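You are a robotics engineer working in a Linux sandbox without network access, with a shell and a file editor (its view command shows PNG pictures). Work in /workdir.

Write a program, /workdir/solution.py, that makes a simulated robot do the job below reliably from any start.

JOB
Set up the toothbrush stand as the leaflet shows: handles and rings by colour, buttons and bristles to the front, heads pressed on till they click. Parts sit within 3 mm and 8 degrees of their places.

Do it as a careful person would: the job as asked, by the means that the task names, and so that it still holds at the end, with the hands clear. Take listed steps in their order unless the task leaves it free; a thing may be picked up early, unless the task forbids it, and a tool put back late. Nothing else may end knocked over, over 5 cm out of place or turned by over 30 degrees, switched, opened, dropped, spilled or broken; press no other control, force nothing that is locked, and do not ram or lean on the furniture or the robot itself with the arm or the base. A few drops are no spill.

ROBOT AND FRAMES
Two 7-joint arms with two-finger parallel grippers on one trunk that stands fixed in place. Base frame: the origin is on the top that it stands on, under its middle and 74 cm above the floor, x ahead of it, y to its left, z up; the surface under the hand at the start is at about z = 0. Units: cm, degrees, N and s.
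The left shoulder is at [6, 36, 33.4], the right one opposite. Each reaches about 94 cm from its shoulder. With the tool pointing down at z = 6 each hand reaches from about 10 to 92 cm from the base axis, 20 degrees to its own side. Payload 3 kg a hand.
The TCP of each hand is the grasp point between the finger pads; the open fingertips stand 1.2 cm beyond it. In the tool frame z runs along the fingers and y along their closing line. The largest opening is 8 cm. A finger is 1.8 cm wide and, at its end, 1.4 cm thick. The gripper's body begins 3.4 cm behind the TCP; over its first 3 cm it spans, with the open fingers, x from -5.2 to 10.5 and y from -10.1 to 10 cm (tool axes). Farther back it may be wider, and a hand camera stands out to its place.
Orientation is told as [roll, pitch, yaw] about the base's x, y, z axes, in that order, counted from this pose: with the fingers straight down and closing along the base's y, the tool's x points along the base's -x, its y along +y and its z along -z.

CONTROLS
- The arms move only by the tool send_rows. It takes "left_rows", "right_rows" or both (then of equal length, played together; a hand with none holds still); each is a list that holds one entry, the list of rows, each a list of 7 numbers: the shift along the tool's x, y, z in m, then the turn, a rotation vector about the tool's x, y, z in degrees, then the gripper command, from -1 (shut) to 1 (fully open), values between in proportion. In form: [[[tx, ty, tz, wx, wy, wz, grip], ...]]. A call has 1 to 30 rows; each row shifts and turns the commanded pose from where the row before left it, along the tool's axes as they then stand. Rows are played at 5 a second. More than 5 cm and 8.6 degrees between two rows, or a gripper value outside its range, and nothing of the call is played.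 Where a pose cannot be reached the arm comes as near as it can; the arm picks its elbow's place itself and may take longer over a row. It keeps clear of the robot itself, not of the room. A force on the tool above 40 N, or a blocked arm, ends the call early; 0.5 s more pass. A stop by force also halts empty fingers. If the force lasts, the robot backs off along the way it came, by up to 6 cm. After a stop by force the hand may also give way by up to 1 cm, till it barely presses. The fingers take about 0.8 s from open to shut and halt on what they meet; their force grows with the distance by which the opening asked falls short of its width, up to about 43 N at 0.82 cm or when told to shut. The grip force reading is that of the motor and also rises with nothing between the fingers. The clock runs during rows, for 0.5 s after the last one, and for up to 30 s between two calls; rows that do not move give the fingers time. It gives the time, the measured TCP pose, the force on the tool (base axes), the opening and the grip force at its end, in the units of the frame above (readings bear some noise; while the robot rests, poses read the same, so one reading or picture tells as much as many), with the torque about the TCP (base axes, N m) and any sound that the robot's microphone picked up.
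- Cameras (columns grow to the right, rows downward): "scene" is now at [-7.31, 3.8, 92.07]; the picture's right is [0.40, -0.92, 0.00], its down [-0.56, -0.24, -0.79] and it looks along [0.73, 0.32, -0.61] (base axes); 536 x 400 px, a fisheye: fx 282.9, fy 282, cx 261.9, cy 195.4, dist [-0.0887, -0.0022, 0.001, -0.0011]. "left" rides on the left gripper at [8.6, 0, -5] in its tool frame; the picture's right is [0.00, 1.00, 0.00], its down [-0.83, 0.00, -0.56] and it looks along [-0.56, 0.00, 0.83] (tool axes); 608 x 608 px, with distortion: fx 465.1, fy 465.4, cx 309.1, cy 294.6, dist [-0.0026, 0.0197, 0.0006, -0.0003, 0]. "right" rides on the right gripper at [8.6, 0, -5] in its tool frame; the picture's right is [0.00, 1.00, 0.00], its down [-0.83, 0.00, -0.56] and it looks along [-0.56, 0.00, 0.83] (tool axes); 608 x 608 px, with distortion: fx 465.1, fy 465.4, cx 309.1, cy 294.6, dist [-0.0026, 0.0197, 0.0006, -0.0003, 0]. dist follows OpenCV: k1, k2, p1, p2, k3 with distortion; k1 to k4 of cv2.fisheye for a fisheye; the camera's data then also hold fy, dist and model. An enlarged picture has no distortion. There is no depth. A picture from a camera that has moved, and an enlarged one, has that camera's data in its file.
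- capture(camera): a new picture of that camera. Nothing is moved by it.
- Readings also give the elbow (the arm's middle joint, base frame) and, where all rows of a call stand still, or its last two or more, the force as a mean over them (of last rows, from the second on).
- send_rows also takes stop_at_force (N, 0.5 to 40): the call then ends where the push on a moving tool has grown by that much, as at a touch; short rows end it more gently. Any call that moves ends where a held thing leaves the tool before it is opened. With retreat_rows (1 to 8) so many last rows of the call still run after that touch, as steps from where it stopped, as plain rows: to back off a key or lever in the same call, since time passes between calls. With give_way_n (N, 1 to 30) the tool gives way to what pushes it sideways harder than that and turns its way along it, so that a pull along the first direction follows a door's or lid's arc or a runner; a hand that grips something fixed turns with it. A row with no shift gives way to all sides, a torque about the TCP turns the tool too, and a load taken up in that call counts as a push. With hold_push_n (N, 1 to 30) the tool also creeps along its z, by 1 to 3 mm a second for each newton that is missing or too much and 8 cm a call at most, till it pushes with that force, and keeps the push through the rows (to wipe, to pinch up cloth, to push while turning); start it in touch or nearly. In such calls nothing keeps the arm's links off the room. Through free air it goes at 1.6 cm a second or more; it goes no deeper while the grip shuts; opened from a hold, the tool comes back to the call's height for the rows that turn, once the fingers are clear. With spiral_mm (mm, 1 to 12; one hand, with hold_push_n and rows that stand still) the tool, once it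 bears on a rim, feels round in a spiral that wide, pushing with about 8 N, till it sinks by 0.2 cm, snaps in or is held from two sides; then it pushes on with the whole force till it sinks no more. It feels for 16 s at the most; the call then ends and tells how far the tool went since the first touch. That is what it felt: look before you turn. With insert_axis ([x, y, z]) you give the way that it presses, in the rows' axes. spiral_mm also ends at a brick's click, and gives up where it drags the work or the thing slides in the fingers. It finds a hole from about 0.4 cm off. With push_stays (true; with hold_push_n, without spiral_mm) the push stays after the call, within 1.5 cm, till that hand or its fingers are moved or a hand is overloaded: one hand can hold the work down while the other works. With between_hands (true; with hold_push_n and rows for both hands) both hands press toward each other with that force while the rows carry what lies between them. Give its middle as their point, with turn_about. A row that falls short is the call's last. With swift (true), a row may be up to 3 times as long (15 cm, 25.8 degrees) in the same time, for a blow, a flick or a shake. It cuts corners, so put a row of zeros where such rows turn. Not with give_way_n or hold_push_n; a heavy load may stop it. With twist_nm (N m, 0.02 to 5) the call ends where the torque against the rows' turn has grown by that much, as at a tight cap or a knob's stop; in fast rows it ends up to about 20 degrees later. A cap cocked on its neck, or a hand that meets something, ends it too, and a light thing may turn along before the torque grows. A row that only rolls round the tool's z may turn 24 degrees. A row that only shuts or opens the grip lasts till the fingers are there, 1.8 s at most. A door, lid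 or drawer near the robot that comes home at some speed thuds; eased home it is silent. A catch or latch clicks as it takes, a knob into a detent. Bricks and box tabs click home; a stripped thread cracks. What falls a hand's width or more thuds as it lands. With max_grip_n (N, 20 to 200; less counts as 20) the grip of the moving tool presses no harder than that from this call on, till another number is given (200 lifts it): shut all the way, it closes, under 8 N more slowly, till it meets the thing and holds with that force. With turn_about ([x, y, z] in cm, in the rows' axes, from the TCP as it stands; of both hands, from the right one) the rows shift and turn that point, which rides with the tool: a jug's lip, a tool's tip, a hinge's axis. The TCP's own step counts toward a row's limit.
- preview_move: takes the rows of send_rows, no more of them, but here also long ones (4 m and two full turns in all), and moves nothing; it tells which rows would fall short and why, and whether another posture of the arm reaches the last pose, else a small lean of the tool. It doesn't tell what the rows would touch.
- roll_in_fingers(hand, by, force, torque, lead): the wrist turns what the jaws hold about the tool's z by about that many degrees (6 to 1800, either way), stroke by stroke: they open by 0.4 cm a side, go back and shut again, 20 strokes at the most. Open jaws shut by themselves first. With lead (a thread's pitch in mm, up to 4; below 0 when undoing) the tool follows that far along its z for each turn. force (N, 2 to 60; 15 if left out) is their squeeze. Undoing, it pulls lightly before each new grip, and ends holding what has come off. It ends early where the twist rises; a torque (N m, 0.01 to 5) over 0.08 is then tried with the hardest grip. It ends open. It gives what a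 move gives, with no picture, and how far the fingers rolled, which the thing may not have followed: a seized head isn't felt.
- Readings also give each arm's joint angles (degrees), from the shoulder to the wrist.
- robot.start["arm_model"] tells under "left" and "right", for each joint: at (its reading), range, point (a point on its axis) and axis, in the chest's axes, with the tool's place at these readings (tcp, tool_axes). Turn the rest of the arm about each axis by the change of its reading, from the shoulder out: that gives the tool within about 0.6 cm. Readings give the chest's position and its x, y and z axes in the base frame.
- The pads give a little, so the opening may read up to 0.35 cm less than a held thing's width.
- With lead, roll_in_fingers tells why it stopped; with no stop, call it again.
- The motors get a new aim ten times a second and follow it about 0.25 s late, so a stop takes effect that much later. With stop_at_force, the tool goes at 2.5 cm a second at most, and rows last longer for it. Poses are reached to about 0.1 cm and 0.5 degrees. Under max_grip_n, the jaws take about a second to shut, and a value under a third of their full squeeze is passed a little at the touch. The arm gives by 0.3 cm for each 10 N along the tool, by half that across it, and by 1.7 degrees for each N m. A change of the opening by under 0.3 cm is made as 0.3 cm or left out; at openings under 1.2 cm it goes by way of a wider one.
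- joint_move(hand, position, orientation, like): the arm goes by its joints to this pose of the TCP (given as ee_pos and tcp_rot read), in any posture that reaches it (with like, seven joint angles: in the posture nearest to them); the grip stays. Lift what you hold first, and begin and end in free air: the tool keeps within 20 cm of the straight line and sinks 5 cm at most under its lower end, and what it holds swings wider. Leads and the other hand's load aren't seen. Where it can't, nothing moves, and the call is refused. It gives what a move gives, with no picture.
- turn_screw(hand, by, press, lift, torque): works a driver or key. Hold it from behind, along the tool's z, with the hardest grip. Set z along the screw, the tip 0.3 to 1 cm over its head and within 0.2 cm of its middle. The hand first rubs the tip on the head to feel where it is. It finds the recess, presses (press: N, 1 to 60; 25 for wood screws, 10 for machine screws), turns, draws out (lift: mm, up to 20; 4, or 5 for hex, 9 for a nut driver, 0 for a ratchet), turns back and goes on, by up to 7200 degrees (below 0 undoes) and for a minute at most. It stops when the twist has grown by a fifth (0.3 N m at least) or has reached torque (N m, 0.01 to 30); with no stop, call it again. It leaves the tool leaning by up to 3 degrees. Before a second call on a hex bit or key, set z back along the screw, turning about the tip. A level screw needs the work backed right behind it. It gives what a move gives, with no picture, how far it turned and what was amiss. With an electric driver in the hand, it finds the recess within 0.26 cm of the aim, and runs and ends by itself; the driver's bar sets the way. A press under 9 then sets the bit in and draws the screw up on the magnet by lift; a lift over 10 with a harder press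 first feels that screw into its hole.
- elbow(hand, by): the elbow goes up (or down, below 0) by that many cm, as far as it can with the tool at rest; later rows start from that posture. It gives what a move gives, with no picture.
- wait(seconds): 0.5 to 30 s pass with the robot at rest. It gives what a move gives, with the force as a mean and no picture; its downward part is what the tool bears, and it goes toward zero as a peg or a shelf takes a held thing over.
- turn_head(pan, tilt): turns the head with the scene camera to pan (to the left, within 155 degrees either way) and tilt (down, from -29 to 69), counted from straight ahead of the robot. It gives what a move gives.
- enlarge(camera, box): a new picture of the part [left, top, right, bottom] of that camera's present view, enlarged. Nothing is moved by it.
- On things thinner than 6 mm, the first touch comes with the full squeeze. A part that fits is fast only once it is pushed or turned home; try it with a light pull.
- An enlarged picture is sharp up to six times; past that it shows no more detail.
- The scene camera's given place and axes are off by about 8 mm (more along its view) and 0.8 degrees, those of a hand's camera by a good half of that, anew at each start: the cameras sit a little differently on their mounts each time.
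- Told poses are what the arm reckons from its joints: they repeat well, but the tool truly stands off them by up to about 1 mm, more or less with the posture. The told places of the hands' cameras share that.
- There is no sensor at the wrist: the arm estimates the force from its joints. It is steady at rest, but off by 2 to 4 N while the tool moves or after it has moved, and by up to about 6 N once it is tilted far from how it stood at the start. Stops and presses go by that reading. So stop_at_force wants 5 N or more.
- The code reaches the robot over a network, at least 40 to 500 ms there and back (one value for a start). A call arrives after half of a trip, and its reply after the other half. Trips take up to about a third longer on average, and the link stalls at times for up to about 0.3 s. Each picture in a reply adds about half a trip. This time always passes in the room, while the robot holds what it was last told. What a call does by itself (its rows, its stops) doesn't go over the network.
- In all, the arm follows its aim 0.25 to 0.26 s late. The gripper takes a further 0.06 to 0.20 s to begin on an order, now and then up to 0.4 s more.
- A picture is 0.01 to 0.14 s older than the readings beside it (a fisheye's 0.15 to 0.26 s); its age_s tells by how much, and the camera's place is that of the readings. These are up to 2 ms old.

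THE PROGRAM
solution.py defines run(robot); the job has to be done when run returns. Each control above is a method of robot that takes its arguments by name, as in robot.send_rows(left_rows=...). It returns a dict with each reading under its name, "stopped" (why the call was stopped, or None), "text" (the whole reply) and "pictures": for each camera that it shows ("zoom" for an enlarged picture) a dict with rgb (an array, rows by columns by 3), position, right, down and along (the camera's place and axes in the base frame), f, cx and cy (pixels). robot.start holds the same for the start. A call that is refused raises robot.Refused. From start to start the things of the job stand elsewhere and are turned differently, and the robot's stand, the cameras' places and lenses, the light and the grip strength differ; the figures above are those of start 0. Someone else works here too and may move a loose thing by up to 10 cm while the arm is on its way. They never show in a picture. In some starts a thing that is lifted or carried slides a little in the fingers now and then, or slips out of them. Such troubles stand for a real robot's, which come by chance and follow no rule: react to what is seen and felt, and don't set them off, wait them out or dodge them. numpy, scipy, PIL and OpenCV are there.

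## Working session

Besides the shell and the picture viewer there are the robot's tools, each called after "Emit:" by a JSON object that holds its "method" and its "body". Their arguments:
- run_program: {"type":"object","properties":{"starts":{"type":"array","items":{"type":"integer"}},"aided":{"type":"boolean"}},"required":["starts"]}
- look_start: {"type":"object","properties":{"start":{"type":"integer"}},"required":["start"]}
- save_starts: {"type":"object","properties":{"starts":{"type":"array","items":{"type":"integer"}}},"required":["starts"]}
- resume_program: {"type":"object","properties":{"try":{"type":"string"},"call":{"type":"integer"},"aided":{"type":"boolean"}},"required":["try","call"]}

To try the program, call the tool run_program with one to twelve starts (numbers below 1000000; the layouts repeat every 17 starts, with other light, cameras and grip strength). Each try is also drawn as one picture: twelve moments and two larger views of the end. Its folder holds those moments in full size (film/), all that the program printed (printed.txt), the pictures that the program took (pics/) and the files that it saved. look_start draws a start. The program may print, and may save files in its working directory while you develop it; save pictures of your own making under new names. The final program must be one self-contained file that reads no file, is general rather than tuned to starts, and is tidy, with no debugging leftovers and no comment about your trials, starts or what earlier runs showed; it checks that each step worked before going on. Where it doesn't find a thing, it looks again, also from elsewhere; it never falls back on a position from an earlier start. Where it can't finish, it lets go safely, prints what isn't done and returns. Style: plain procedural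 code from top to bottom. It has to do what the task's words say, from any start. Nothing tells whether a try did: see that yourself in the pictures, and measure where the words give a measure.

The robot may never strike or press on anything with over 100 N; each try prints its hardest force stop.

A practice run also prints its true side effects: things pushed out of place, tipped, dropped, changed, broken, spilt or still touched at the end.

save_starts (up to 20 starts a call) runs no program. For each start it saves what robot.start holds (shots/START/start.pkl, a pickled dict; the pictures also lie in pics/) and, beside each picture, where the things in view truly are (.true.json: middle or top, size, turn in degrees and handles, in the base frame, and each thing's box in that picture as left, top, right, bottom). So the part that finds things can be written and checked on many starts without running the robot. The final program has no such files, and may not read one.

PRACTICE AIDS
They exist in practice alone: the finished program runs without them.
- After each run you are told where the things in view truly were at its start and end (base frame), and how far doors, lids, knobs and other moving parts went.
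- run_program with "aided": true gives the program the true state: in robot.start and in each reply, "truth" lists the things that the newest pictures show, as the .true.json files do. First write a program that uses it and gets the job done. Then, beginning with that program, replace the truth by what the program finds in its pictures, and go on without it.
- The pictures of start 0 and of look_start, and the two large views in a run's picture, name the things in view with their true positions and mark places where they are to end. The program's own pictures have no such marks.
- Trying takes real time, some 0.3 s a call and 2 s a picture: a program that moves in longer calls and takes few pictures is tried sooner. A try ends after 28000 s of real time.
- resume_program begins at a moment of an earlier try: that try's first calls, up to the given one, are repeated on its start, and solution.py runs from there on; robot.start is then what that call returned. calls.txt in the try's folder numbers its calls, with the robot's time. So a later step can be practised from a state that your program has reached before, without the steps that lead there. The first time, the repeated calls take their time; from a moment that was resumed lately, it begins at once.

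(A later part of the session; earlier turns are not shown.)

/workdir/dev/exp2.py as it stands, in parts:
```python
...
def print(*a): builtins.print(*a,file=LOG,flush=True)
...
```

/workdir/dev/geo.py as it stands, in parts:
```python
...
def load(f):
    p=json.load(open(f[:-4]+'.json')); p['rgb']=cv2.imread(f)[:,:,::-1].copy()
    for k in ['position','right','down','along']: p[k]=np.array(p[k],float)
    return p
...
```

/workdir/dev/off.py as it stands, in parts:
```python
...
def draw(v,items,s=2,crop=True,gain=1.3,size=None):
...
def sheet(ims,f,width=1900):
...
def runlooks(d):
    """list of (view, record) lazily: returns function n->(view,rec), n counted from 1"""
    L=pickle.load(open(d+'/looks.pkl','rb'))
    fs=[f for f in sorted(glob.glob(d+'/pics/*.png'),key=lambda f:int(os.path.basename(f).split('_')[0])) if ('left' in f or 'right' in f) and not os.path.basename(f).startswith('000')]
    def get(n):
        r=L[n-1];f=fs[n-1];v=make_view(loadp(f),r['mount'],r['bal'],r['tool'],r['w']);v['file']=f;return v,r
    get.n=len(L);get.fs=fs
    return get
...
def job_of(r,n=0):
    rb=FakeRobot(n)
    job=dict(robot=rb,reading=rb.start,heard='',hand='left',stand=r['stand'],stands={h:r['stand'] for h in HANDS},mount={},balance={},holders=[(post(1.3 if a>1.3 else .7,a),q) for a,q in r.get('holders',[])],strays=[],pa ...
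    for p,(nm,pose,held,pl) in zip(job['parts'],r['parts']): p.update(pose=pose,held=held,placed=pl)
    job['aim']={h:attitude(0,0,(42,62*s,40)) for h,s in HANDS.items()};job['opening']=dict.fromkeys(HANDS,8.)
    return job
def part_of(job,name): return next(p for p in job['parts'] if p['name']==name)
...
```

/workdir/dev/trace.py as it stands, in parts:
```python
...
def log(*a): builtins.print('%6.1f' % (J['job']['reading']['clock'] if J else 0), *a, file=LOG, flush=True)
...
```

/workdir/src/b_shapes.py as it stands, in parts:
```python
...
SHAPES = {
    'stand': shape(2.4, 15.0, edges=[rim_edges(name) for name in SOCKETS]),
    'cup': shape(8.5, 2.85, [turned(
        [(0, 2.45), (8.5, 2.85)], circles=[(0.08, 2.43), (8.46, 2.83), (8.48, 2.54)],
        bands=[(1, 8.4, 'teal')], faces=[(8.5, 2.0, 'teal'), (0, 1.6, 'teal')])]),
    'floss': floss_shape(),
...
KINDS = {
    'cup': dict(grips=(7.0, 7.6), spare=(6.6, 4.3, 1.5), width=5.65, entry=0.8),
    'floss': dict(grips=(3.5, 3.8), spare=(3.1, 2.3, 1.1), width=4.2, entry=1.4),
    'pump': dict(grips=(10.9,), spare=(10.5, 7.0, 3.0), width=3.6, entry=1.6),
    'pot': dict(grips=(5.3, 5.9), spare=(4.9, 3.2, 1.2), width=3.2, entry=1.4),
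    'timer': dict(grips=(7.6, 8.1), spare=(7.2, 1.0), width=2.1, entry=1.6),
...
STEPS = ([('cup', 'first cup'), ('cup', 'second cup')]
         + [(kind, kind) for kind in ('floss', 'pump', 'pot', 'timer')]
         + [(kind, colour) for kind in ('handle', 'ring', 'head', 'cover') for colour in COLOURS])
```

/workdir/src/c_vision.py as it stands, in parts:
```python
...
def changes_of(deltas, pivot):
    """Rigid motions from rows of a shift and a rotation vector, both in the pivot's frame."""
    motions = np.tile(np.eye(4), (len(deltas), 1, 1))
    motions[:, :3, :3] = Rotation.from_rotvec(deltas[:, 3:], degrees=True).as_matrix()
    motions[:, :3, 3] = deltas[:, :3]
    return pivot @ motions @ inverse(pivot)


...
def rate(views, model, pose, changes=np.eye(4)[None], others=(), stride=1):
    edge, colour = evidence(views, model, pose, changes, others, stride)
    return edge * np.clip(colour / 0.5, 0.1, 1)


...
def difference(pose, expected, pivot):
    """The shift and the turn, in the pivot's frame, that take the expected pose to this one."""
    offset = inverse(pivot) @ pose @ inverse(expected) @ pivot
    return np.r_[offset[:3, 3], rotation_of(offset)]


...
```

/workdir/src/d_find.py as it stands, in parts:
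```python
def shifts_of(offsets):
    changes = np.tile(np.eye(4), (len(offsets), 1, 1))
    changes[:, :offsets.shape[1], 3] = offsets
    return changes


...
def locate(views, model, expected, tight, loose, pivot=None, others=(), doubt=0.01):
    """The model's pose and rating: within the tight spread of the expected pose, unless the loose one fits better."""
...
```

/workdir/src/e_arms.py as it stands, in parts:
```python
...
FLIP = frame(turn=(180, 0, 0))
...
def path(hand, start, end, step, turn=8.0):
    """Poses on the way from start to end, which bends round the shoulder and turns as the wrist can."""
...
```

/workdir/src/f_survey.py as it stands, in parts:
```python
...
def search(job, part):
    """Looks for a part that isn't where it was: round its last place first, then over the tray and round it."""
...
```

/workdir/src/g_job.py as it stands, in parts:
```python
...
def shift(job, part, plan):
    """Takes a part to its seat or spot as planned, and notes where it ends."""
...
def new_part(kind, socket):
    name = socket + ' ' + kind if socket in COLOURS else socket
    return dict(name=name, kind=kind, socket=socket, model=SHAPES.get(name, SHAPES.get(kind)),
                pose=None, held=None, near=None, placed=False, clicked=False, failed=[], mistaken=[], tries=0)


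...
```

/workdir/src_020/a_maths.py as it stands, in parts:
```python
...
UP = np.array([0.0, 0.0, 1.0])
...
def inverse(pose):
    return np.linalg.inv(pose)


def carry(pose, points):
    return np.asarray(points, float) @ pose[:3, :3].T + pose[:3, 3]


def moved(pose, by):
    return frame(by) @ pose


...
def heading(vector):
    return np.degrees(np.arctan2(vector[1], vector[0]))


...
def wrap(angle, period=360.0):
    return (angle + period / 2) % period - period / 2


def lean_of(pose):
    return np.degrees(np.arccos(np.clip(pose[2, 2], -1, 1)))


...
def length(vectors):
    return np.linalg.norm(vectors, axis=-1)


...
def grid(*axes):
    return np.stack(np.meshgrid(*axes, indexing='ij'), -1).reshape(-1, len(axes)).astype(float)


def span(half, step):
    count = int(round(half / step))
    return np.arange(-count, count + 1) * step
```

```bash
cd /workdir && python - <<'E'
import pickle,numpy as np
def hist(d,key,idx=None):
    L=pickle.load(open(f'runs/{d}/looks.pkl','rb'));last=None
    for n,r in enumerate(L,1):
        T=[t for t in r['truth'] if key in t['name'] and 'centre' in t]
        s=[(t['centre'],t.get('yaw'),t.get('tilt')) for t in T]
        if s and s!=last: print(n,r['hand'],np.round(r['tool'][:3,3],1),s if idx is None else [x for x in s if abs(x[0][1]-idx)<1 and abs(x[0][0]-48.7)<1]); last=s
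hist('021_start302','floss')
print()
L=pickle.load(open('runs/021_start315/looks.pkl','rb'));last=None
for n,r in enumerate(L,1):
    s=[(t['centre'],t.get('yaw'),t.get('tilt')) for t in r['truth'] if 'handle' in t['name'] and abs(t['centre'][1]-3)<1 and abs(t['centre'][0]-48.7)<1]
    if s and s!=last: print(n,s);last=s
E
awk '/== blue handle/{p=1} /== red ring/{p=0} p' runs/021_start315/log.txt | cut -c1-200;  awk '/== blue ring/{p=1} /== red head/{p=0} p' runs/021_start315/log.txt | cut -c1-200; awk '/== blue head/{p=1} /== red cover/{p=0} p' runs/021_start315/log.txt | cut -c1-200;  awk '/== blue cover/{p=1} p' runs/021_start315/log.txt | cut -c1-200
```

```text
1 right [42.2  3.2 24. ] [([60.6, -3.0, 3.2], 90.0, 0)]
27 left [42.5 12.8  9.7] [([42.5, 12.8, 8.1], 90.0, 0)]
28 left [42.4 12.8  9.8] [([42.5, 12.8, 4.6], 90.0, 0)]
39 left [42.  26.  14.1] [([42.4, 13.3, 5.2], 90.0, 17)]
41 left [42.1 26.  17.4] [([42.4, 13.3, 5.2], 90.0, 16)]
51 left [62.2 -6.  17.3] [([42.4, 13.3, 5.2], 90.0, 15)]
54 left [42.4  6.3 18.8] [([42.4, 13.2, 5.2], 90.0, 15)]
91 right [48.6  2.9 18.4] [([42.4, 13.2, 5.2], 90.0, 14)]
99 right [48.7 -3.1 24.2] [([42.5, 13.2, 5.2], 90.0, 14)]
103 right [47.4  2.8 24.1] [([42.4, 13.2, 5.1], 90.0, 13)]

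55 [([48.7, 3.0, 14.3], 97.0, 0)]
56 [([48.6, 3.0, 9.8], 97.0, 0)]
81 [([48.7, 3.0, 9.8], 97.0, 0)]
 508.2 == blue handle 
 508.2   plan ('right', 'side', -45, 'tilt', 0, 'at', [0.0, 0.0, 11.85], ('turn', 0)) 2.5s
 521.4   look#53 [41.64, -32.56, 0.74] y-1.3 l0.1 0.72 | T [-0.0, 0.1, 0.2] y90.0 l0
 521.4   front 0 -> [41.64, -32.56, 0.74] y-2.4 l0.1
 527.2     mv r [41.65, -32.55, 12.59] err [0.01, -0.05, -0.06] F [0.3, -1.2, 0.6] w 4.72 [-10, -6, 16, 164, 5, 23, -131] ['stop_at_force']  
 527.2   pre#54 [-0.02, 0.05, -0.0] 0.76
 531.8   pick True w 2.63
 541.5   held#55 [-0.07, -0.02, -0.05] [0.0, 0.2, 0.0] 0.61 w 2.59  | T [-0.1, 0.0, 0.1] y97.0 l0
 541.5   seat [48.75, 2.96, 2.16] y-0.1 l0.0 
 547.0     mv r [48.78, 2.9, 13.91] err [-0.01, -0.02, 0.09] F [0.8, -0.3, 0.5] w 2.59 [11, 25, 32, 120, -19, 40, -80] ['stop_at_force']  
 557.2   LOSE blue handle 0.61
 557.2   check#57 True [-0.23, 0.23, -0.02] yaw 2.6 lean 1.4 0.64 | T [-0.0, -0.0, 0.2] y97.0 l0
 623.8 == blue ring 
 623.8   plan ('right', 'side', -15, 'tilt', 0, 'at', [0.0, 0.0, 1.35], ('turn', 15)) 0.6s
 633.0   look#66 [60.18, -24.51, 0.78] y-0.0 l0.1 0.78 | T [-0.1, 0.0, 0.1] y90.0 l0
 637.2     mv r [60.19, -24.51, 2.13] err [-0.04, -0.01, 0.03] F [0.7, -0.7, 1.2] w 4.03 [-13, 37, 22, 123, -30, 26, -132] ['stop_at_force']  
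 637.2   pre#67 [0.05, -0.01, 0.01] 0.76
 641.9   pick True w 1.87
 647.3   held#68 [0.05, 0.0, 0.04] [-0.1, -0.1, 0.0] 0.70 w 1.87  | T [-0.1, -0.0, 0.2] y105.0 l1
 647.3   seat [48.71, 2.96, 14.56] y-0.0 l0.2 0.59 hy -0.1
 652.8     mv r [48.65, 2.97, 15.91] err [-0.02, 0.0, 0.03] F [-0.6, -0.4, 0.7] w 1.87 [2, 24, 41, 121, -24, 43, -122] ['stop_at_force']  
 656.1   LOSE blue ring 0.59
 656.1   check#69 True [-0.0, -0.01, 0.03] yaw 0.0 lean 0.1 0.61 | T [-0.1, 0.0, 0.1] y105.0 l0
 740.5 == blue head 
 740.5   plan ('right', 'side', 0, 'tilt', 0, 'at', [0.0, 0.0, 3.9], ('turn', 0)) 2.3s
 752.0   look#78 [51.65, -31.04, 0.74] y-0.3 l0.1 0.62 | T [-0.1, 0.0, 0.2] y90.0 l0
 752.0   front 0 -> [51.65, -31.04, 0.74] y1.4 l0.2
 758.6     mv r [51.64, -31.03, 4.64] err [0.03, 0.07, 0.01] F [0.3, -0.8, 1.4] w 3.28 [-16, 22, 18, 143, -23, 18, -159] ['stop_at_force']  
 758.6   pre#79 [0.03, 0.03, 0.0] 0.67
 763.4   pick True w 1.15
 770.8   held#80 [-0.0, -0.03, -0.01] [-0.8, -0.0, 0.0] 0.48 w 1.15  | T [-0.2, 0.0, 0.2] y88.0 l1
 770.8   seat [48.69, 2.96, 15.38] y-0.0 l0.1 0.70 hy -0.1
 776.0     mv r [48.69, 2.93, 19.23] err [-0.08, 0.09, 0.6] F [1.2, -0.4, -0.9] w 1.15 [4, 19, 40, 120, -16, 46, -127] ['stop_at_force'] stopped in row 10 (right hand): the force on the tool changed b
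 779.7     mv r [48.61, 3.02, 19.83] err [0.28, 0.19, -0.61] F [0.0, -1.9, 26.6] w 1.15 [5, 20, 39, 120, -17, 44, -126] ['hold_push_n']  snap
 785.6     mv r [48.88, 3.22, 24.57] err [-0.26, -0.14, -0.36] F [0.1, -0.4, -0.7] w 2.45 [2, 14, 42, 119, -12, 51, -129] []  
 785.6   LOSE blue head 0.70
 785.6   front 0 -> [48.84, 3.0, 15.34] y-0.3 l0.0
 785.6   check#81 True [0.15, 0.04, -0.04] yaw -0.3 lean 0.1 0.58 | T [-0.2, 0.0, 0.2] y88.0 l0
 882.4 == blue cover 
 882.4   plan ('left', 'side', 30, 'tilt', 0, 'at', [0.0, 0.0, 8.4], ('turn', 15)) 4.3s
 896.0   look#90 [52.77, 29.85, 0.82] y-0.0 l0.1 0.74 | T [-0.2, -0.1, 0.1] y90.0 l0
 901.2     mv l [52.79, 29.86, 9.22] err [-0.01, -0.04, 0.06] F [0.0, -0.2, 0.5] w 4.9 [-9, 15, 15, 143, -9, 23, -136] ['stop_at_force']  
 901.2   pre#91 [-0.06, -0.03, -0.1] 0.71
 906.0   pick True w 2.92
 912.6   held#92 [-0.03, 0.07, 0.11] [0.3, -0.1, -0.0] 0.56 w 2.92  | T [-0.1, -0.0, 0.1] y105.0 l0
 912.6   seat [48.84, 3.02, 13.54] y-0.0 l0.2 0.73 hy -0.0
 914.7   held#93 [-0.06, 0.05, 0.07] [0.4, -0.2, 0.0] 0.56 w 2.92  | T [-0.1, -0.0, 0.1] y105.0 l0
 914.7   seat [48.84, 3.0, 13.55] y-0.0 l0.1 0.73 hy -0.0
 923.9     mv l [48.86, 3.09, 21.97] err [-0.05, -0.01, 0.11] F [0.6, 0.9, 0.3] w 2.92 [8, 8, 30, 128, -6, 45, -94] ['stop_at_force']  
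 927.8   LOSE blue cover 0.73
 927.8   check#94 True [-0.01, -0.01, -0.09] yaw -0.0 lean 0.7 0.70 | T [-0.2, -0.0, 0.0] y105.0 l0
 948.2   recheck #97 3 views
 958.2 end
```

```bash
cd /workdir && awk '/== floss/{p=1} /== pump/{p=0} p' runs/021_start305/log.txt | cut -c1-200; awk '/== blue handle/{p=1} /== red ring/{p=0} p' runs/021_start305/log.txt | cut -c1-200; echo; awk '/== red head/{p=1} /== green head/{p=0} p' runs/021_start302/log.txt | cut -c1-200; echo; grep -h "held#" runs/0[12]*/log.txt | grep '<<<' | grep -v ' l[1-9][0-9]' | awk '{print}' | cut -c1-120 | wc -l
```

```text
 264.6 == floss 
 272.9   plan ('right', 'side', 0, 'tilt', 0, 'at', [0.0, 0.0, 3.8], ('turn', 0)) 0.8s
 281.9   look#30 [47.68, -9.57, 0.8] y-44.9 l0.2 0.65 | T [0.1, -0.0, 0.1] y45.0 l0
 285.9     mv r [47.68, -9.56, 4.6] err [0.04, -0.0, 0.08] F [2.3, -0.3, 1.0] w 6.2 [13, 25, 16, 137, -20, 20, -88] ['stop_at_force']  
 285.9   pre#31 [0.02, -0.0, -0.01] 0.61
 289.8   pick True w 4.1
 294.2   held#32 [0.02, -0.0, 0.48] [0.2, -0.7, -0.0] 0.27 w 4.1  | T [0.1, -0.0, -1.4] y45.0 l0 <<<
 294.2   seat [46.1, 14.39, 2.24] y-45.1 l0.0 
 296.8   held#33 [-0.01, 0.0, 1.87] [0.0, 2.1, -0.1] 0.71 w 4.1  | T [0.1, -0.0, 0.0] y45.0 l0
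 296.8   seat [46.09, 14.39, 2.24] y-45.1 l0.0 
 298.3   held#34 [-0.04, 0.01, 2.0] [0.1, 1.7, -0.1] 0.75 w 4.1  | T [0.1, -0.0, 0.1] y45.0 l2
 298.3   seat [46.1, 14.38, 2.24] y-45.1 l0.0 
 302.3     mv r [46.18, 14.32, 7.98] err [-0.03, 0.02, 0.03] F [-0.3, -1.8, 2.9] w 4.1 [31, 39, 22, 105, -19, 40, -72] ['stop_at_force']  
 305.0   LOSE floss 0.75
 305.0   check#35 True [-0.04, 0.03, -0.02] yaw -0.3 lean 0.1 0.62 | T [0.2, -0.0, 0.1] y45.0 l0
 496.3 == blue handle 
 496.3   not in reach left [13.48, -17.0, 12.67] y-14.7 l179.9
 496.3   not in reach left [13.48, -17.0, 12.67] y0.3 l179.9
 496.3   plan ('left', 'side', 30, 'tilt', 15, 'at', [0.0, 0.0, 11.85], ('turn', 0)) 2.5s
 506.6   look#56 [13.39, -17.09, 0.96] y-44.7 l0.0 0.68 | T [0.1, 0.1, -0.1] y45.0 l0
 506.6   front 0 -> [13.39, -17.09, 0.95] y-44.5 l0.0
 512.7     mv l [13.4, -17.08, 12.8] err [0.01, 0.0, 0.01] F [0.1, 0.7, 0.8] w 4.68 [31, 29, 48, 125, -11, 43, -109] ['stop_at_force']  
 512.7   pre#57 [-0.01, -0.01, 0.0] 0.69
 516.7   pick True w 2.11
 522.7   held#58 [0.05, 0.03, -0.06] [0.1, 0.4, 0.0] 0.49 w 2.11  | T [0.1, 0.1, -1.4] y42.0 l0 <<<
 522.7   seat [43.57, 2.97, 2.37] y-45.4 l0.0 
 526.9     mv l [43.52, 3.01, 14.12] err [0.03, -0.1, 1.37] F [-0.1, 2.8, -1.5] w 2.11 [-2, 19, 42, 126, -8, 54, -150] ['stop_at_force'] stopped in row 8 (left hand): the force on the tool changed by 
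 530.2   LOSE blue handle 0.49
 530.2   front -3 -> [43.53, 2.9, 2.39] y-47.5 l0.1
 530.2   check#59 True [-0.03, -0.08, 0.03] yaw -2.1 lean 0.1 0.67 | T [0.1, 0.1, -0.1] y42.0 l0

 692.9 == red head 
 703.5   STRAIGHTEN right [-21.0, 38.0, 68.0, 118.0, -44.0, 54.0, -109.0] -> [32.0, 3.0, 10.0, 105.0, -0.0, 72.0, -45.0]
 703.5   plan ('right', 'side', 0, 'tilt', 0, 'at', [0.0, 0.0, 3.9], ('turn', 0)) 2.4s
 709.0   look#92 [51.57, -31.07, 0.76] y-0.5 l0.1 0.58 | T [0.0, 0.1, 0.2] y90.0 l0
 709.0   front 0 -> [51.57, -31.07, 0.76] y1.5 l0.1
 713.2     mv r [51.56, -31.07, 4.66] err [0.08, 0.07, -0.05] F [-0.2, 0.4, -1.5] w 3.21 [4, 21, 2, 144, -2, 15, -173] ['stop_at_force']  
 713.2   pre#93 [-0.01, 0.02, 0.01] 0.66
 716.8   pick True w 1.16
 721.7   held#94 [-0.01, 0.11, 0.05] [0.9, -0.3, 0.0] 0.44 w 1.1  | T [-0.1, 0.1, 0.2] y84.0 l1
 721.7   seat [48.67, -9.05, 15.38] y-0.0 l0.2 0.76 hy 0.1
 725.6     mv r [48.68, -8.93, 19.29] err [0.13, 0.1, 0.69] F [-1.1, 0.7, 0.3] w 1.12 [18, 4, 15, 135, -3, 41, -145] ['stop_at_force'] stopped in row 9 (right hand): the force on the tool changed by a
 729.0     mv r [48.81, -8.83, 19.98] err [0.24, 0.11, -0.66] F [-1.4, 0.1, 28.0] w 1.14 [18, 5, 15, 135, -4, 39, -144] ['hold_push_n']  snap
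 733.9     mv r [49.05, -8.7, 24.57] err [-0.22, -0.16, -0.35] F [0.1, 1.1, -0.8] w 2.43 [17, 0, 15, 133, -1, 47, -146] []  
 733.9   LOSE red head 0.76
 733.9   front 0 -> [48.76, -9.08, 15.38] y-6.6 l0.2
 733.9   check#95 True [0.08, -0.03, -0.01] yaw -6.5 lean 0.2 0.53 | T [-0.1, 0.1, 0.2] y83.0 l0

57
```

```bash
cd /workdir && sed -n 40,80p dev/off.py; cat > dev/mkheld.py <<'E'
exec(open('/workdir/dev/off.py').read())
import re
D=[]
for d in sorted(glob.glob('/workdir/runs/0[12][0-9]_*')):
    if not os.path.exists(d+'/looks.pkl') or int(d.split('/')[-1][:3])<16: continue
    L=pickle.load(open(d+'/looks.pkl','rb'));first=True
    for l in open(d+'/log.txt'):
        if ' pick True' in l: first=True; w0=float(l.split()[-1])
        m=re.search(r'held#(\d+).*\| T \[(.*)\] y(\S+) l(\S+)',l)
        if not m: continue
        n=int(m.group(1))
        if n>len(L): continue
        r=L[n-1];H=[p for p in r['parts'] if p[2] is not None]
        if len(H)!=1: continue
        name,_,held,_=H[0];p=next(q for q in [new_part(*s) for s in STEPS] if q['name']==name)
        P=r['tool']@held;c=carry(P,UP*p['model']['height']/2)+(.13*P[:3,0] if p['kind']=='head' else 0)
        T=[t for t in r['truth'] if p['kind'] in t['name'] and 'centre' in t]
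        t=min(T,key=lambda t:length(np.array(t['centre'])-c))
        e=np.array(t['centre'])-c;dy=wrap(t['yaw']-90-heading(P[:3,0]),180)
        D.append((d,n,name,t,first))
        if first and lean_of(P)<10 and (length(e)>.35 or (abs(dy)>3.5 and p['kind'] in('handle','head','floss')) or t['tilt']>3): print(d[-12:],n,name,'shift(tool)',np.round(e@r['tool'][:3,:3],1),'dyaw %.1f tilt'%dy,t['tilt'],'tooltilt %.0f'%lean_of(r['tool']@FLIP),'w',w0,r['w'])
        first=False
pickle.dump(D,open('/workdir/dev/held.pkl','wb'));print(len(D),sum(x[4] for x in D))
E
python dev/mkheld.py
```

```text
SRC=[('cup',41.6,24),('cup',41.6,35),('floss',60.6,-3),('pump',61.6,35),('pot',60.6,8),('timer',60.6,17),('green handle',41.6,-18.5),('red handle',41.6,-25.5),('blue handle',41.6,-32.5),('red ring',60.1,-18),('blue ring',60.1,-24.5),('green ring',60.1,-31),('head',51.6,-18),('head',51.6,-24.5),('head',51.6,-31),('cover',52.6,23),('cover',52.6,29.8),('cover',52.6,36.6)]
DST=[(-3.6,-10.5,0),(-3.6,-3,0),(-3.6,10.8,0),(-3.6,4.2,0),(2.6,11.5,0),(2.6,6.4,0),(2.6,-5,0),(2.6,-11,0),(2.6,1,0),(2.6,-11,12.4),(2.6,1,12.4),(2.6,-5,12.4),(2.6,-11,13.2),(2.6,-5,13.2),(2.6,1,13.2),(2.6,-11,11.2),(2.6,-5,11.2),(2.6,1,11.2)]
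WID=[5.6,5.6,4.2,3.6,3.2,2.1,2.7,2.7,2.7,2,2,2,1.4,1.4,1.4,2.9,2.9,2.9];GZ=[7.4,7.4,4,11,5.7,7.9,12,12,12,1.35,1.35,1.35,3.9,3.9,3.9,9.3,9.3,9.3]
def srcposes(st): return [(k,st@frame([x-46.1,y-2,-1.4])) for k,x,y in SRC]
def hand_of(f): return 'left' if 'left' in f else 'right'

def runlooks(d):
    """list of (view, record) lazily: returns function n->(view,rec), n counted from 1"""
    L=pickle.load(open(d+'/looks.pkl','rb'))
    fs=[f for f in sorted(glob.glob(d+'/pics/*.png'),key=lambda f:int(os.path.basename(f).split('_')[0])) if ('left' in f or 'right' in f) and not os.path.basename(f).startswith('000')]
    def get(n):
        r=L[n-1];f=fs[n-1];v=make_view(loadp(f),r['mount'],r['bal'],r['tool'],r['w']);v['file']=f;return v,r
    get.n=len(L);get.fs=fs
    return get
def model_named(name):
    return SHAPES.get(name,SHAPES.get(name.split()[-1]))
def others_of(r,*skip): return [(model_named(n),p) for n,p,h,pl in r['parts'] if p is not None and n not in skip]
class FakeRobot:
    def __init__(s,n=0): s.start=pickle.load(open('/workdir/shots/%d/start.pkl'%n,'rb'))
    def preview_move(s,**k): return dict(text='ok')
def job_of(r,n=0):
    rb=FakeRobot(n)
    job=dict(robot=rb,reading=rb.start,heard='',hand='left',stand=r['stand'],stands={h:r['stand'] for h in HANDS},mount={},balance={},holders=[(post(1.3 if a>1.3 else .7,a),q) for a,q in r.get('holders',[])],strays=[],parts=[new_part(*s) for s in STEPS])
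    for p,(nm,pose,held,pl) in zip(job['parts'],r['parts']): p.update(pose=pose,held=held,placed=pl)
    job['aim']={h:attitude(0,0,(42,62*s,40)) for h,s in HANDS.items()};job['opening']=dict.fromkeys(HANDS,8.)
    return job
def part_of(job,name): return next(p for p in job['parts'] if p['name']==name)
def fk(rb,hand,joints):
    model=rb.start['arm_model'][hand];chain=frame(rb.start['chest position']);P=[];A=[]
    for point,axis,angle in zip(np.array(model['point']),np.array(model['axis']),np.array(joints)-model['at']):
        P.append(carry(chain,point));A.append(chain[:3,:3]@axis);chain=chain@frame(point,axis*angle)@frame(-point)
    return np.array(P),np.array(A),carry(chain,model['tcp'])
016_start101 72 green head shift(tool) [-0.2  6.   3.9] dyaw 0.0 tilt 0 tooltilt 0 w 1.1 1.1
016_start101 76 blue head shift(tool) [ 5.9 10.5  4. ] dyaw -0.1 tilt 0 tooltilt 0 w 1.16 1.16
016_start102 27 floss shift(tool) [ 0.1 -0.   0.5] dyaw 0.1 tilt 0 tooltilt 0 w 4.12 4.12
016_start102 73 red head shift(tool) [ 2.9 22.1 18.3] dyaw -0.0 tilt 0 tooltilt 0 w 1.16 1.16
016_start102 81 blue head shift(tool) [3.  5.2 3.7] dyaw -0.9 tilt 0 tooltilt 0 w 1.16 1.16
6_start10206 27 floss shift(tool) [-0.   0.   0.6] dyaw -0.3 tilt 1 tooltilt 0 w 4.15 4.11
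6_start10206 52 blue handle shift(tool) [0.  0.1 0. ] dyaw 6.1 tilt 0 tooltilt 0 w 2.64 2.57
6_start10206 77 green head shift(tool) [1.5 5.8 3.8] dyaw -1.0 tilt 0 tooltilt 0 w 1.16 1.16
6_start10206 81 blue head shift(tool) [ 0.1 11.9  3.8] dyaw -0.8 tilt 0 tooltilt 0 w 1.12 1.12
016_start103 73 green head shift(tool) [-0.1  6.   3.8] dyaw -2.2 tilt 1 tooltilt 0 w 1.14 1.14
016_start103 77 blue head shift(tool) [ 5.9 10.5  3.8] dyaw -2.4 tilt 0 tooltilt 0 w 1.14 1.14
016_start104 71 green head shift(tool) [-0.1  6.   3.8] dyaw -1.5 tilt 0 tooltilt 0 w 1.15 1.15
016_start104 75 blue head shift(tool) [ 5.8 10.4  3.8] dyaw -1.4 tilt 0 tooltilt 0 w 1.15 1.15
016_start105 67 red head shift(tool) [ 8.4 20.5 18.4] dyaw -0.1 tilt 0 tooltilt 0 w 1.12 1.12
016_start105 75 blue head shift(tool) [0.  5.8 3.7] dyaw 0.1 tilt 0 tooltilt 0 w 1.12 1.12
016_start106 71 green head shift(tool) [3.4 5.1 3.9] dyaw -2.0 tilt 0 tooltilt 1 w 1.13 1.13
016_start106 79 blue head shift(tool) [ 0.2 11.9  3.8] dyaw -1.9 tilt 0 tooltilt 0 w 1.14 1.14
016_start107 67 red head shift(tool) [13.6 17.3 18.4] dyaw 0.5 tilt 0 tooltilt 0 w 1.15 1.15
016_start107 71 green head shift(tool) [ 3.2 28.  18.3] dyaw 0.3 tilt 0 tooltilt 0 w 1.12 1.12
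/016_start14 51 blue handle shift(tool) [-2.9  0.1 -5.1] dyaw -20.7 tilt 130 tooltilt 0 w 2.59 2.59
/016_start15 52 blue handle shift(tool) [-3.5  0.  -0.3] dyaw 15.0 tilt 61 tooltilt 25 w 2.61 2.59
s/016_start7 67 red head shift(tool) [13.7 17.6 18.5] dyaw 0.3 tilt 0 tooltilt 0 w 1.12 1.12
s/016_start7 75 blue head shift(tool) [-0.   5.9  3.9] dyaw -0.8 tilt 0 tooltilt 0 w 1.12 1.12
018_start200 81 green head shift(tool) [-0.1 -0.1 -0.1] dyaw 20.6 tilt 1 tooltilt 40 w 0.99 0.99
018_start201 24 first cup shift(tool) [ 0.3 -0.  -0.7] dyaw -0.8 tilt 1 tooltilt 0 w 5.5 5.5
018_start201 36 pump shift(tool) [-0.1  0.   1.4] dyaw -3.1 tilt 1 tooltilt 0 w 3.42 3.42
018_start202 55 blue handle shift(tool) [0.1 0.  0.1] dyaw -4.0 tilt 0 tooltilt 0 w 2.59 2.57
018_start203 80 red head shift(tool) [-0.1 -0.   0. ] dyaw 4.4 tilt 2 tooltilt 35 w 1.15 1.15
018_start206 48 red handle shift(tool) [ 0.1 -0.1 -0.1] dyaw 4.2 tilt 0 tooltilt 0 w 2.62 2.6
018_start209 35 floss shift(tool) [-0.  -0.  -0.1] dyaw -0.0 tilt 10 tooltilt 0 w 1.61 1.61
019_start223 70 timer shift(tool) [-0.  -0.1  0.1] dyaw -39.6 tilt 179 tooltilt 75 w 1.98 1.98
019_start223 73 timer shift(tool) [-0.2 -0.1  0.1] dyaw -40.0 tilt 179 tooltilt 0 w 2.08 2.08
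019_start224 19 first cup shift(tool) [-0.   0.   0.7] dyaw -0.9 tilt 0 tooltilt 0 w 5.59 5.65
019_start224 33 floss shift(tool) [0.1 0.  1.7] dyaw 0.2 tilt 0 tooltilt 0 w 1.47 1.47
019_start236 61 timer shift(tool) [ 0. -0. -0.] dyaw 41.8 tilt 179 tooltilt 53 w 1.98 1.98
019_start236 64 timer shift(tool) [-0.1 -0.  -0.1] dyaw 42.0 tilt 179 tooltilt 0 w 2.07 2.07
020_start239 59 green handle shift(tool) [ 0.1 -0.1 -0.1] dyaw 12.7 tilt 0 tooltilt 0 w 2.57 2.57
020_start240 27 second cup shift(tool) [ 0.2 -0.1  2.3] dyaw -23.1 tilt 2 tooltilt 0 w 5.46 5.46
020_start240 42 floss shift(tool) [-0.  -0.   1.4] dyaw 0.2 tilt 0 tooltilt 0 w 1.48 1.48
020_start240 96 blue ring shift(tool) [ 0.  0. -0.] dyaw 33.7 tilt 178 tooltilt 23 w 1.79 1.79
020_start240 99 blue ring shift(tool) [ 0.1  0.  -0.1] dyaw 32.9 tilt 180 tooltilt 7 w 1.9 1.9
020_start240 102 blue ring shift(tool) [-0.   0.  -0.1] dyaw 34.3 tilt 180 tooltilt 8 w 1.82 1.82
020_start240 105 blue ring shift(tool) [-0.  0. -0.] dyaw 34.1 tilt 180 tooltilt 0 w 1.9 1.9
020_start243 53 red handle shift(tool) [-0.   0.  -0.1] dyaw -13.0 tilt 0 tooltilt 67 w 2.62 2.63
020_start248 59 blue handle shift(tool) [-0. -0. -0.] dyaw 73.7 tilt 0 tooltilt 60 w 2.58 2.58
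020_start253 60 blue handle shift(tool) [ 0.1 -0.  -0.1] dyaw -88.2 tilt 0 tooltilt 45 w 2.59 2.59
021_start302 31 pump shift(tool) [-0.1  0.1  1.9] dyaw -1.9 tilt 1 tooltilt 0 w 3.31 3.31
021_start302 94 red head shift(tool) [-0.1  0.  -0.1] dyaw -6.2 tilt 1 tooltilt 0 w 1.16 1.1
021_start305 32 floss shift(tool) [ 0.1 -0.1  1.9] dyaw -0.2 tilt 0 tooltilt 0 w 4.1 4.1
021_start305 58 blue handle shift(tool) [ 0.5 -0.1  1.3] dyaw -2.5 tilt 0 tooltilt 15 w 2.11 2.11
021_start315 55 blue handle shift(tool) [-0.1  0.  -0.2] dyaw 7.2 tilt 0 tooltilt 0 w 2.63 2.59
909 836
```

```bash
cd /workdir && cat > /tmp/s.py <<'E'
exec(open('/workdir/dev/off.py').read())
D=pickle.load(open('/workdir/dev/held.pkl','rb'));cache={}
rows={'handle':[], 'head':[]}
for d,n,name,t,first in D:
    k=name.split()[-1]
    if not first or k not in rows: continue
    if d not in cache: cache={d:pickle.load(open(d+'/looks.pkl','rb'))}
    L=cache[d];r=L[n-1];held=[p for p in r['parts'] if p[2] is not None][0][2];P=r['tool']@held
    c=carry(P,UP*SHAPES.get(name,SHAPES.get(k))['height']/2)
    if length(np.array(t['centre'])-c)>1 or lean_of(r['tool']@FLIP)>30 or t['tilt']>3: continue
    q=L[n-2];tp=[x for x in q['truth'] if k in x['name'] and 'centre' in x and length(np.array(x['centre'])[:2]-q['tool'][:2,3])<3.5]
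    s1=wrap(heading(r['tool'][:3,1])+90-(t['yaw']-90));s0=wrap(heading(q['tool'][:3,1])+90-(tp[0]['yaw']-90)) if tp else np.nan
    rows[k].append((round(s0,1),round(s1,1),r['w'],d[-9:]))
for k,R in rows.items():
    print(k,len(R));R.sort(key=lambda x:(np.nan_to_num(x[0],nan=999)))
    A=np.array([x[:3] for x in R])
    for b in sorted(set(np.round(A[:,1]/15)*15)):
        m=np.round(np.where(np.isnan(A[:,0]),A[:,1],A[:,0])/15)*15==b
        if m.any(): print(' side',b,m.sum(),'at pick',np.round(np.nanpercentile(A[m,0],[0,50,100]),1),'in hand',np.round(np.percentile(A[m,1],[0,10,50,90,100]),1))
    print([x for x in R if abs(x[1]-x[0])>2.5])
E
python /tmp/s.py 2>&1 | grep -v Warn; grep -h -A3 "front.*" runs/0{16,18,19,20,21}*/log.txt >/dev/null; for d in runs/0{16,18,19,20,21}_*; do awk '/ == /{p=$4} p=="head" && /check#.*True/{for(i=1;i<=NF;i++) if($i=="yaw") printf "%s ", $(i+1)}' $d/log.txt; done; echo
```

```text
handle 141
 side -75.0 1 at pick [-79.1 -79.1 -79.1] in hand [-78.9 -78.9 -78.9 -78.9 -78.9]
 side -60.0 2 at pick [-62.3 -60.2 -58.1] in hand [-62.8 -62.3 -60.2 -58.2 -57.7]
 side -45.0 6 at pick [-47.2 -46.9 -46.2] in hand [-52.2 -50.  -47.  -46.4 -46.3]
 side -30.0 68 at pick [-31.8 -31.  -29.9] in hand [-32.6 -31.4 -31.  -30.6 -29.8]
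 side -0.0 19 at pick [-0.9 -0.1  0.8] in hand [-6.1 -2.5  0.   0.6  0.9]
 side 30.0 36 at pick [30.1 30.6 31.1] in hand [29.7 30.3 30.8 31.4 31.5]
 side 45.0 3 at pick [45.9 46.3 47.1] in hand [45.8 46.  46.9 46.9 46.9]
 side 90.0 5 at pick [87.6 90.5 90.7] in hand [88.3 89.  90.9 92.8 94. ]
 side 120.0 1 at pick [117.2 117.2 117.2] in hand [117.4 117.4 117.4 117.4 117.4]
[(np.float64(-47.2), np.float64(-52.2), 2.59, '_start315'), (np.float64(-0.6), np.float64(-4.2), 2.6, '_start206'), (np.float64(-0.1), np.float64(-6.1), 2.57, 'tart10206'), (np.float64(90.5), np.float64(94.0), 2.57, '_start202')]
head 41
 side -30.0 1 at pick [-29.5 -29.5 -29.5] in hand [-31. -31. -31. -31. -31.]
 side -0.0 31 at pick [-0.4  0.7  2.3] in hand [-0.4  0.1  1.   1.9  6.2]
 side 15.0 7 at pick [14.5 15.2 15.8] in hand [14.5 14.7 15.2 15.6 16. ]
 side 30.0 1 at pick [29.7 29.7 29.7] in hand [29.7 29.7 29.7 29.7 29.7]
 side 45.0 1 at pick [45.2 45.2 45.2] in hand [45.1 45.1 45.1 45.1 45.1]
[(np.float64(1.4), np.float64(6.2), 1.1, '_start302')]
0.0 -0.0 -0.0 0.0 -0.0 -0.0 -0.0 -0.0 -0.0 -0.0 -0.0 0.0 0.0 -0.0 0.0 -0.0 -0.0 -0.0 -0.0 -0.0 -0.0 -0.0 0.0 -0.0 -0.0 -0.0 0.0 -0.2 2.4 0.1 2.1 -0.4 1.1 -0.3 1.0 -0.6 -0.3 -0.3 -0.3 -0.4 -0.0 -0.4 2.9 -0.8 -0.2 -1.1 -0.8 -0.3 -0.9 -0.4 0.2 0.6 -0.7 -1.0 -7.1 -1.8 -0.4 0.6 -0.9 -0.2 -0.6 -1.0 -1.5 -0.2 1.0 -0.9 -0.2 0.3 -0.1 -1.0 4.5 -0.2 -0.5 -1.2 0.9 -1.5 0.2 0.7 0.2 -2.0 -0.7 1.0 0.0 -0.2 -1.0 -6.5 -1.6 0.6 2.1 -0.2 -0.8 0.5 -0.3 2.7 0.7 -0.4 0.8 -2.4 0.1 0.2 -0.8 -1.3 -0.1 -0.4 -1.4 0.1 -0.1 0.9 -0.2 -0.5 -0.7 -0.3 -0.2 -0.7 0.4 
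```

```bash
cd /workdir && cat > dev/theld.py <<'E'
exec(open('/workdir/dev/off.py').read())
import multiprocessing as mp
cv2.setNumThreads(1)
if len(sys.argv)>1: exec(open(sys.argv[1]).read())
RL={}
def one(a):
    d,n,name,t,first=a
    if d not in RL: RL.clear();RL[d]=runlooks(d)
    v,r=RL[d](n);job=job_of(r);p=part_of(job,name);m=p['model']
    mid=lambda P: carry(P,UP*m['height']/2)+(.13*P[:3,0] if p['kind']=='head' else 0)
    e0=np.array(t['centre'])-mid(r['tool']@p['held'])
    if length(e0)>3: return None
    global tool_pose
    tool_pose=lambda job,hand:r['tool']
    out=[];h0=p['held'].copy()
    # as recorded, and with the belief raised, as if the part had slid down
    for lift_ in (0,)+((float(np.random.default_rng(n).uniform(.5,2.1)),) if length(e0)<.35 and p['kind']!='ring' and (n%2==0 or p['kind'] in('cover',)) else ()):
        p['held']=inverse(r['tool'])@moved(r['tool']@h0,UP*lift_)
        measure_held(job,p,dict(hand=r['hand']),v,0.02)
        out.append((lift_,np.array(t['centre'])-mid(r['tool']@p['held'])))
    return p['kind'],d[-12:],n,e0,out
if __name__=='__main__':
    D=[x for x in pickle.load(open('/workdir/dev/held.pkl','rb')) if any(k in x[0] for k in os.environ.get('RUNS','018_ 019_ 020_ 021_').split()) and any(k in x[2] for k in os.environ.get('KINDS','cup floss pump pot timer handle ring head cover').split())]
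    t0=time.time()
    with mp.Pool(2) as P: R=[x for x in P.map(one,D,chunksize=12) if x]
    print('%.0f s'%(time.time()-t0))
    for k in KINDS:
        A=[(x[1],x[2],x[3],x[4][0][1]) for x in R if x[0]==k];B=[(x[1],x[2],)+x[4][1] for x in R if x[0]==k and len(x[4])>1]
        if not A: continue
        print(k,'real: bad %d of %d'%(sum(length(a[3])>.4 for a in A),len(A)),' made-up slides: bad %d of %d'%(sum(length(b[3])>.4 for b in B),len(B)))
        for a in [a for a in A if length(a[3])>.4][:7]: print('    real',a[0],a[1],np.round(a[2],1),'->',np.round(a[3],1))
        for b in [b for b in B if length(b[3])>.4][:3]: print('    made',b[0],b[1],round(b[2],1),'->',np.round(b[3],1))
E
cat > /tmp/p2.py <<'E'
def measure_held(job, part, plan, view, doubt):
    tool, model = tool_pose(job, plan['hand']), part['model']
    expected, turn = tool @ part['held'], 1.0 if part['kind'] == 'floss' else 0.01
    spreads = (0.06, 0.08, 0.06, 1.0, 0.4, turn), (0.15, 0.1, 0.2, 1.2, 2.5, turn)
    pose, rating = locate([view], model, expected, *spreads, tool, doubt=doubt)
    slides = shifts_of(np.outer(np.arange(0.3, 2.8, 0.08), -UP))
    slid = max(slides @ pose, key=lambda each: rate([view], model, each)[0])
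    found = locate([view], model, slid, *spreads, tool, doubt=doubt)
    if found[1] > rating + 0.06:
        pose, rating = found
    if rating < 0.2:
        swings = changes_of(grid([0], [0], np.arange(0, 2, 0.2), [0], span(100, 2), [0]), tool)
        expected = max(swings @ expected, key=lambda swung: rate([view], model, swung, stride=2)[0])
        pose, rating = locate([view], model, expected, *spreads, tool, doubt=doubt)
        rating -= 0.2
    if rating > 0.25 and difference(pose, expected, tool)[2] > -0.3:
        part['held'] = inverse(tool) @ pose
E
timeout 560 python dev/theld.py /tmp/p2.py
```

```text
93 s
cup real: bad 3 of 101  made-up slides: bad 7 of 15
    real 018_start201 24 [ 0.3 -0.   0.7] -> [ 0.4 -0.   0.7]
    real 020_start240 33 [-0.1 -0.1 -2. ] -> [-0.1 -0.1 -2. ]
    real 020_start240 34 [-0.2 -0.2 -2. ] -> [-0.1 -0.2 -2. ]
    made 018_start201 28 1.9 -> [-0.1  0.  -1.8]
    made 018_start208 28 1.9 -> [-0.   0.  -1.9]
    made 018_start211 28 1.9 -> [-0.  0. -2.]
floss real: bad 38 of 61  made-up slides: bad 11 of 22
    real 018_start200 27 [ 0.  -0.1 -0.1] -> [ 0.  -0.   2.6]
    real 018_start201 32 [-0.1 -0.  -0.1] -> [-0.1 -0.1  2.4]
    real 018_start202 31 [-0.1 -0.1 -0. ] -> [-0.1 -0.1  2.4]
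    real 018_start204 33 [-0.   0.1 -0. ] -> [0.  0.1 2.6]
    real 018_start205 27 [-0.   0.  -0.1] -> [0.  0.  2.5]
    real 018_start206 27 [-0.   0.1 -0. ] -> [-0.   0.   2.6]
    real 018_start208 32 [-0.   0.  -0.1] -> [ 0.  -0.   2.4]
    made 018_start201 32 0.8 -> [-0.1 -0.   1.7]
    made 018_start208 32 0.8 -> [-0.   0.1  1.9]
    made 018_start209 36 0.8 -> [-0.  -0.   1.5]
pump real: bad 1 of 58  made-up slides: bad 0 of 14
    real 021_start302 40 [ 0.9  0.5 -1. ] -> [ 0.9  0.5 -1.1]
pot real: bad 0 of 59  made-up slides: bad 1 of 20
    made 019_start235 60 1.0 -> [-0.3 -0.1 -0.8]
timer real: bad 0 of 52  made-up slides: bad 0 of 15
handle real: bad 1 of 110  made-up slides: bad 3 of 48
    real 020_start248 56 [-0.2  0.2 -0. ] -> [-0.2  0.1  2.4]
    made 020_start248 56 1.7 -> [-0.2  0.2 -1.7]
    made 020_start253 56 1.7 -> [ 0.1 -0.2 -1.8]
    made 020_start253 60 1.0 -> [ 0.1  0.1 -1. ]
ring real: bad 0 of 108  made-up slides: bad 0 of 0
head real: bad 6 of 35  made-up slides: bad 0 of 19
    real 018_start207 64 [-0.1  0.1  0. ] -> [ 0.1 -0.   0.5]
    real 018_start211 82 [-0.2 -0.1  0.1] -> [ 0.  -0.1  0.5]
    real 020_start241 84 [-0.1  0.1 -0.1] -> [0.1 0.  0.5]
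    real 020_start243 86 [-0.1 -0.1  0.1] -> [ 0.1 -0.   0.6]
    real 021_start300 67 [-0.1  0.   0.1] -> [-0.   0.1  0.5]
    real 021_start302 94 [-0.1 -0.   0.1] -> [ 0.2 -0.   0.9]
cover real: bad 3 of 95  made-up slides: bad 21 of 93
    real 020_start241 102 [-0.2 -0.3  0.1] -> [-0.5 -0.6  0.1]
    real 020_start242 125 [-0.2 -0.   0.1] -> [-0.  -0.1  0.6]
    real 021_start307 84 [-0.  -0.   0.5] -> [-0.  -0.   0.5]
    made 018_start207 76 1.8 -> [-0.1 -0.1 -1.8]
    made 018_start209 106 2.1 -> [ 0.1 -0.1 -2. ]
    made 020_start240 121 1.5 -> [ 0.   0.1 -1.4]
```

```bash
cd /workdir && cat > /tmp/v.py <<'E'
exec(open('/workdir/dev/off.py').read())
ims=[]
for d,n,name,dz in (('018_start200',27,'floss',0),('021_start305',32,'floss',-1.9),('020_start240',42,'floss',-1.4),('018_start201',28,'second cup',0),('020_start240',33,'second cup',-2),('021_start300',67,'red head',0),('018_start207',76,'red cover',0),('021_start302',31,'pump',-1.9)):
    v,r=runlooks('/workdir/runs/'+d)(n);H=[p for p in r['parts'] if p[2] is not None][0];m=part_of(job_of(r),H[0])['model'];P=moved(r['tool']@H[2],UP*dz)
    im=draw(v,[(m,P)],s=1,crop=False);ims.append(im[150:608,90:520])
    print(d,n,H[0],np.round([rate([v],m,moved(P,-UP*k))[0] for k in np.arange(-2,2.9,.25)],2))
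sheet(ims,'/tmp/held.png',1800)
E
python /tmp/v.py
```

```text
018_start200 27 floss [0.11 0.15 0.18 0.2  0.27 0.27 0.29 0.33 0.41 0.33 0.37 0.35 0.42 0.42
 0.45 0.47 0.5  0.49 0.52 0.55]
021_start305 32 floss [0.11 0.14 0.22 0.24 0.3  0.35 0.39 0.53 0.62 0.38 0.36 0.38 0.38 0.29
 0.25 0.23 0.29 0.15 0.26 0.21]
020_start240 42 floss [0.2  0.22 0.21 0.2  0.27 0.32 0.34 0.37 0.5  0.45 0.46 0.42 0.49 0.49
 0.46 0.41 0.39 0.36 0.31 0.27]
018_start201 28 second cup [0.38 0.42 0.43 0.34 0.33 0.29 0.32 0.5  0.5  0.29 0.24 0.21 0.16 0.13
 0.09 0.09 0.07 0.06 0.03 0.07]
020_start240 33 second cup [0.38 0.38 0.35 0.28 0.23 0.23 0.22 0.34 0.2  0.13 0.12 0.12 0.09 0.07
 0.08 0.07 0.06 0.05 0.08 0.08]
021_start300 67 red head [ 0.05  0.05  0.1   0.13  0.09  0.15  0.22  0.16  0.3   0.24  0.13  0.18
  0.22  0.17  0.13  0.09  0.07  0.03  0.02 -0.07]
018_start207 76 red cover [0.32 0.42 0.42 0.43 0.34 0.33 0.38 0.31 0.39 0.32 0.23 0.16 0.22 0.18
 0.16 0.2  0.26 0.28 0.27 0.22]
021_start302 31 pump [0.31 0.32 0.4  0.33 0.31 0.36 0.38 0.35 0.53 0.48 0.4  0.45 0.43 0.41
 0.36 0.43 0.36 0.36 0.37 0.37]
```

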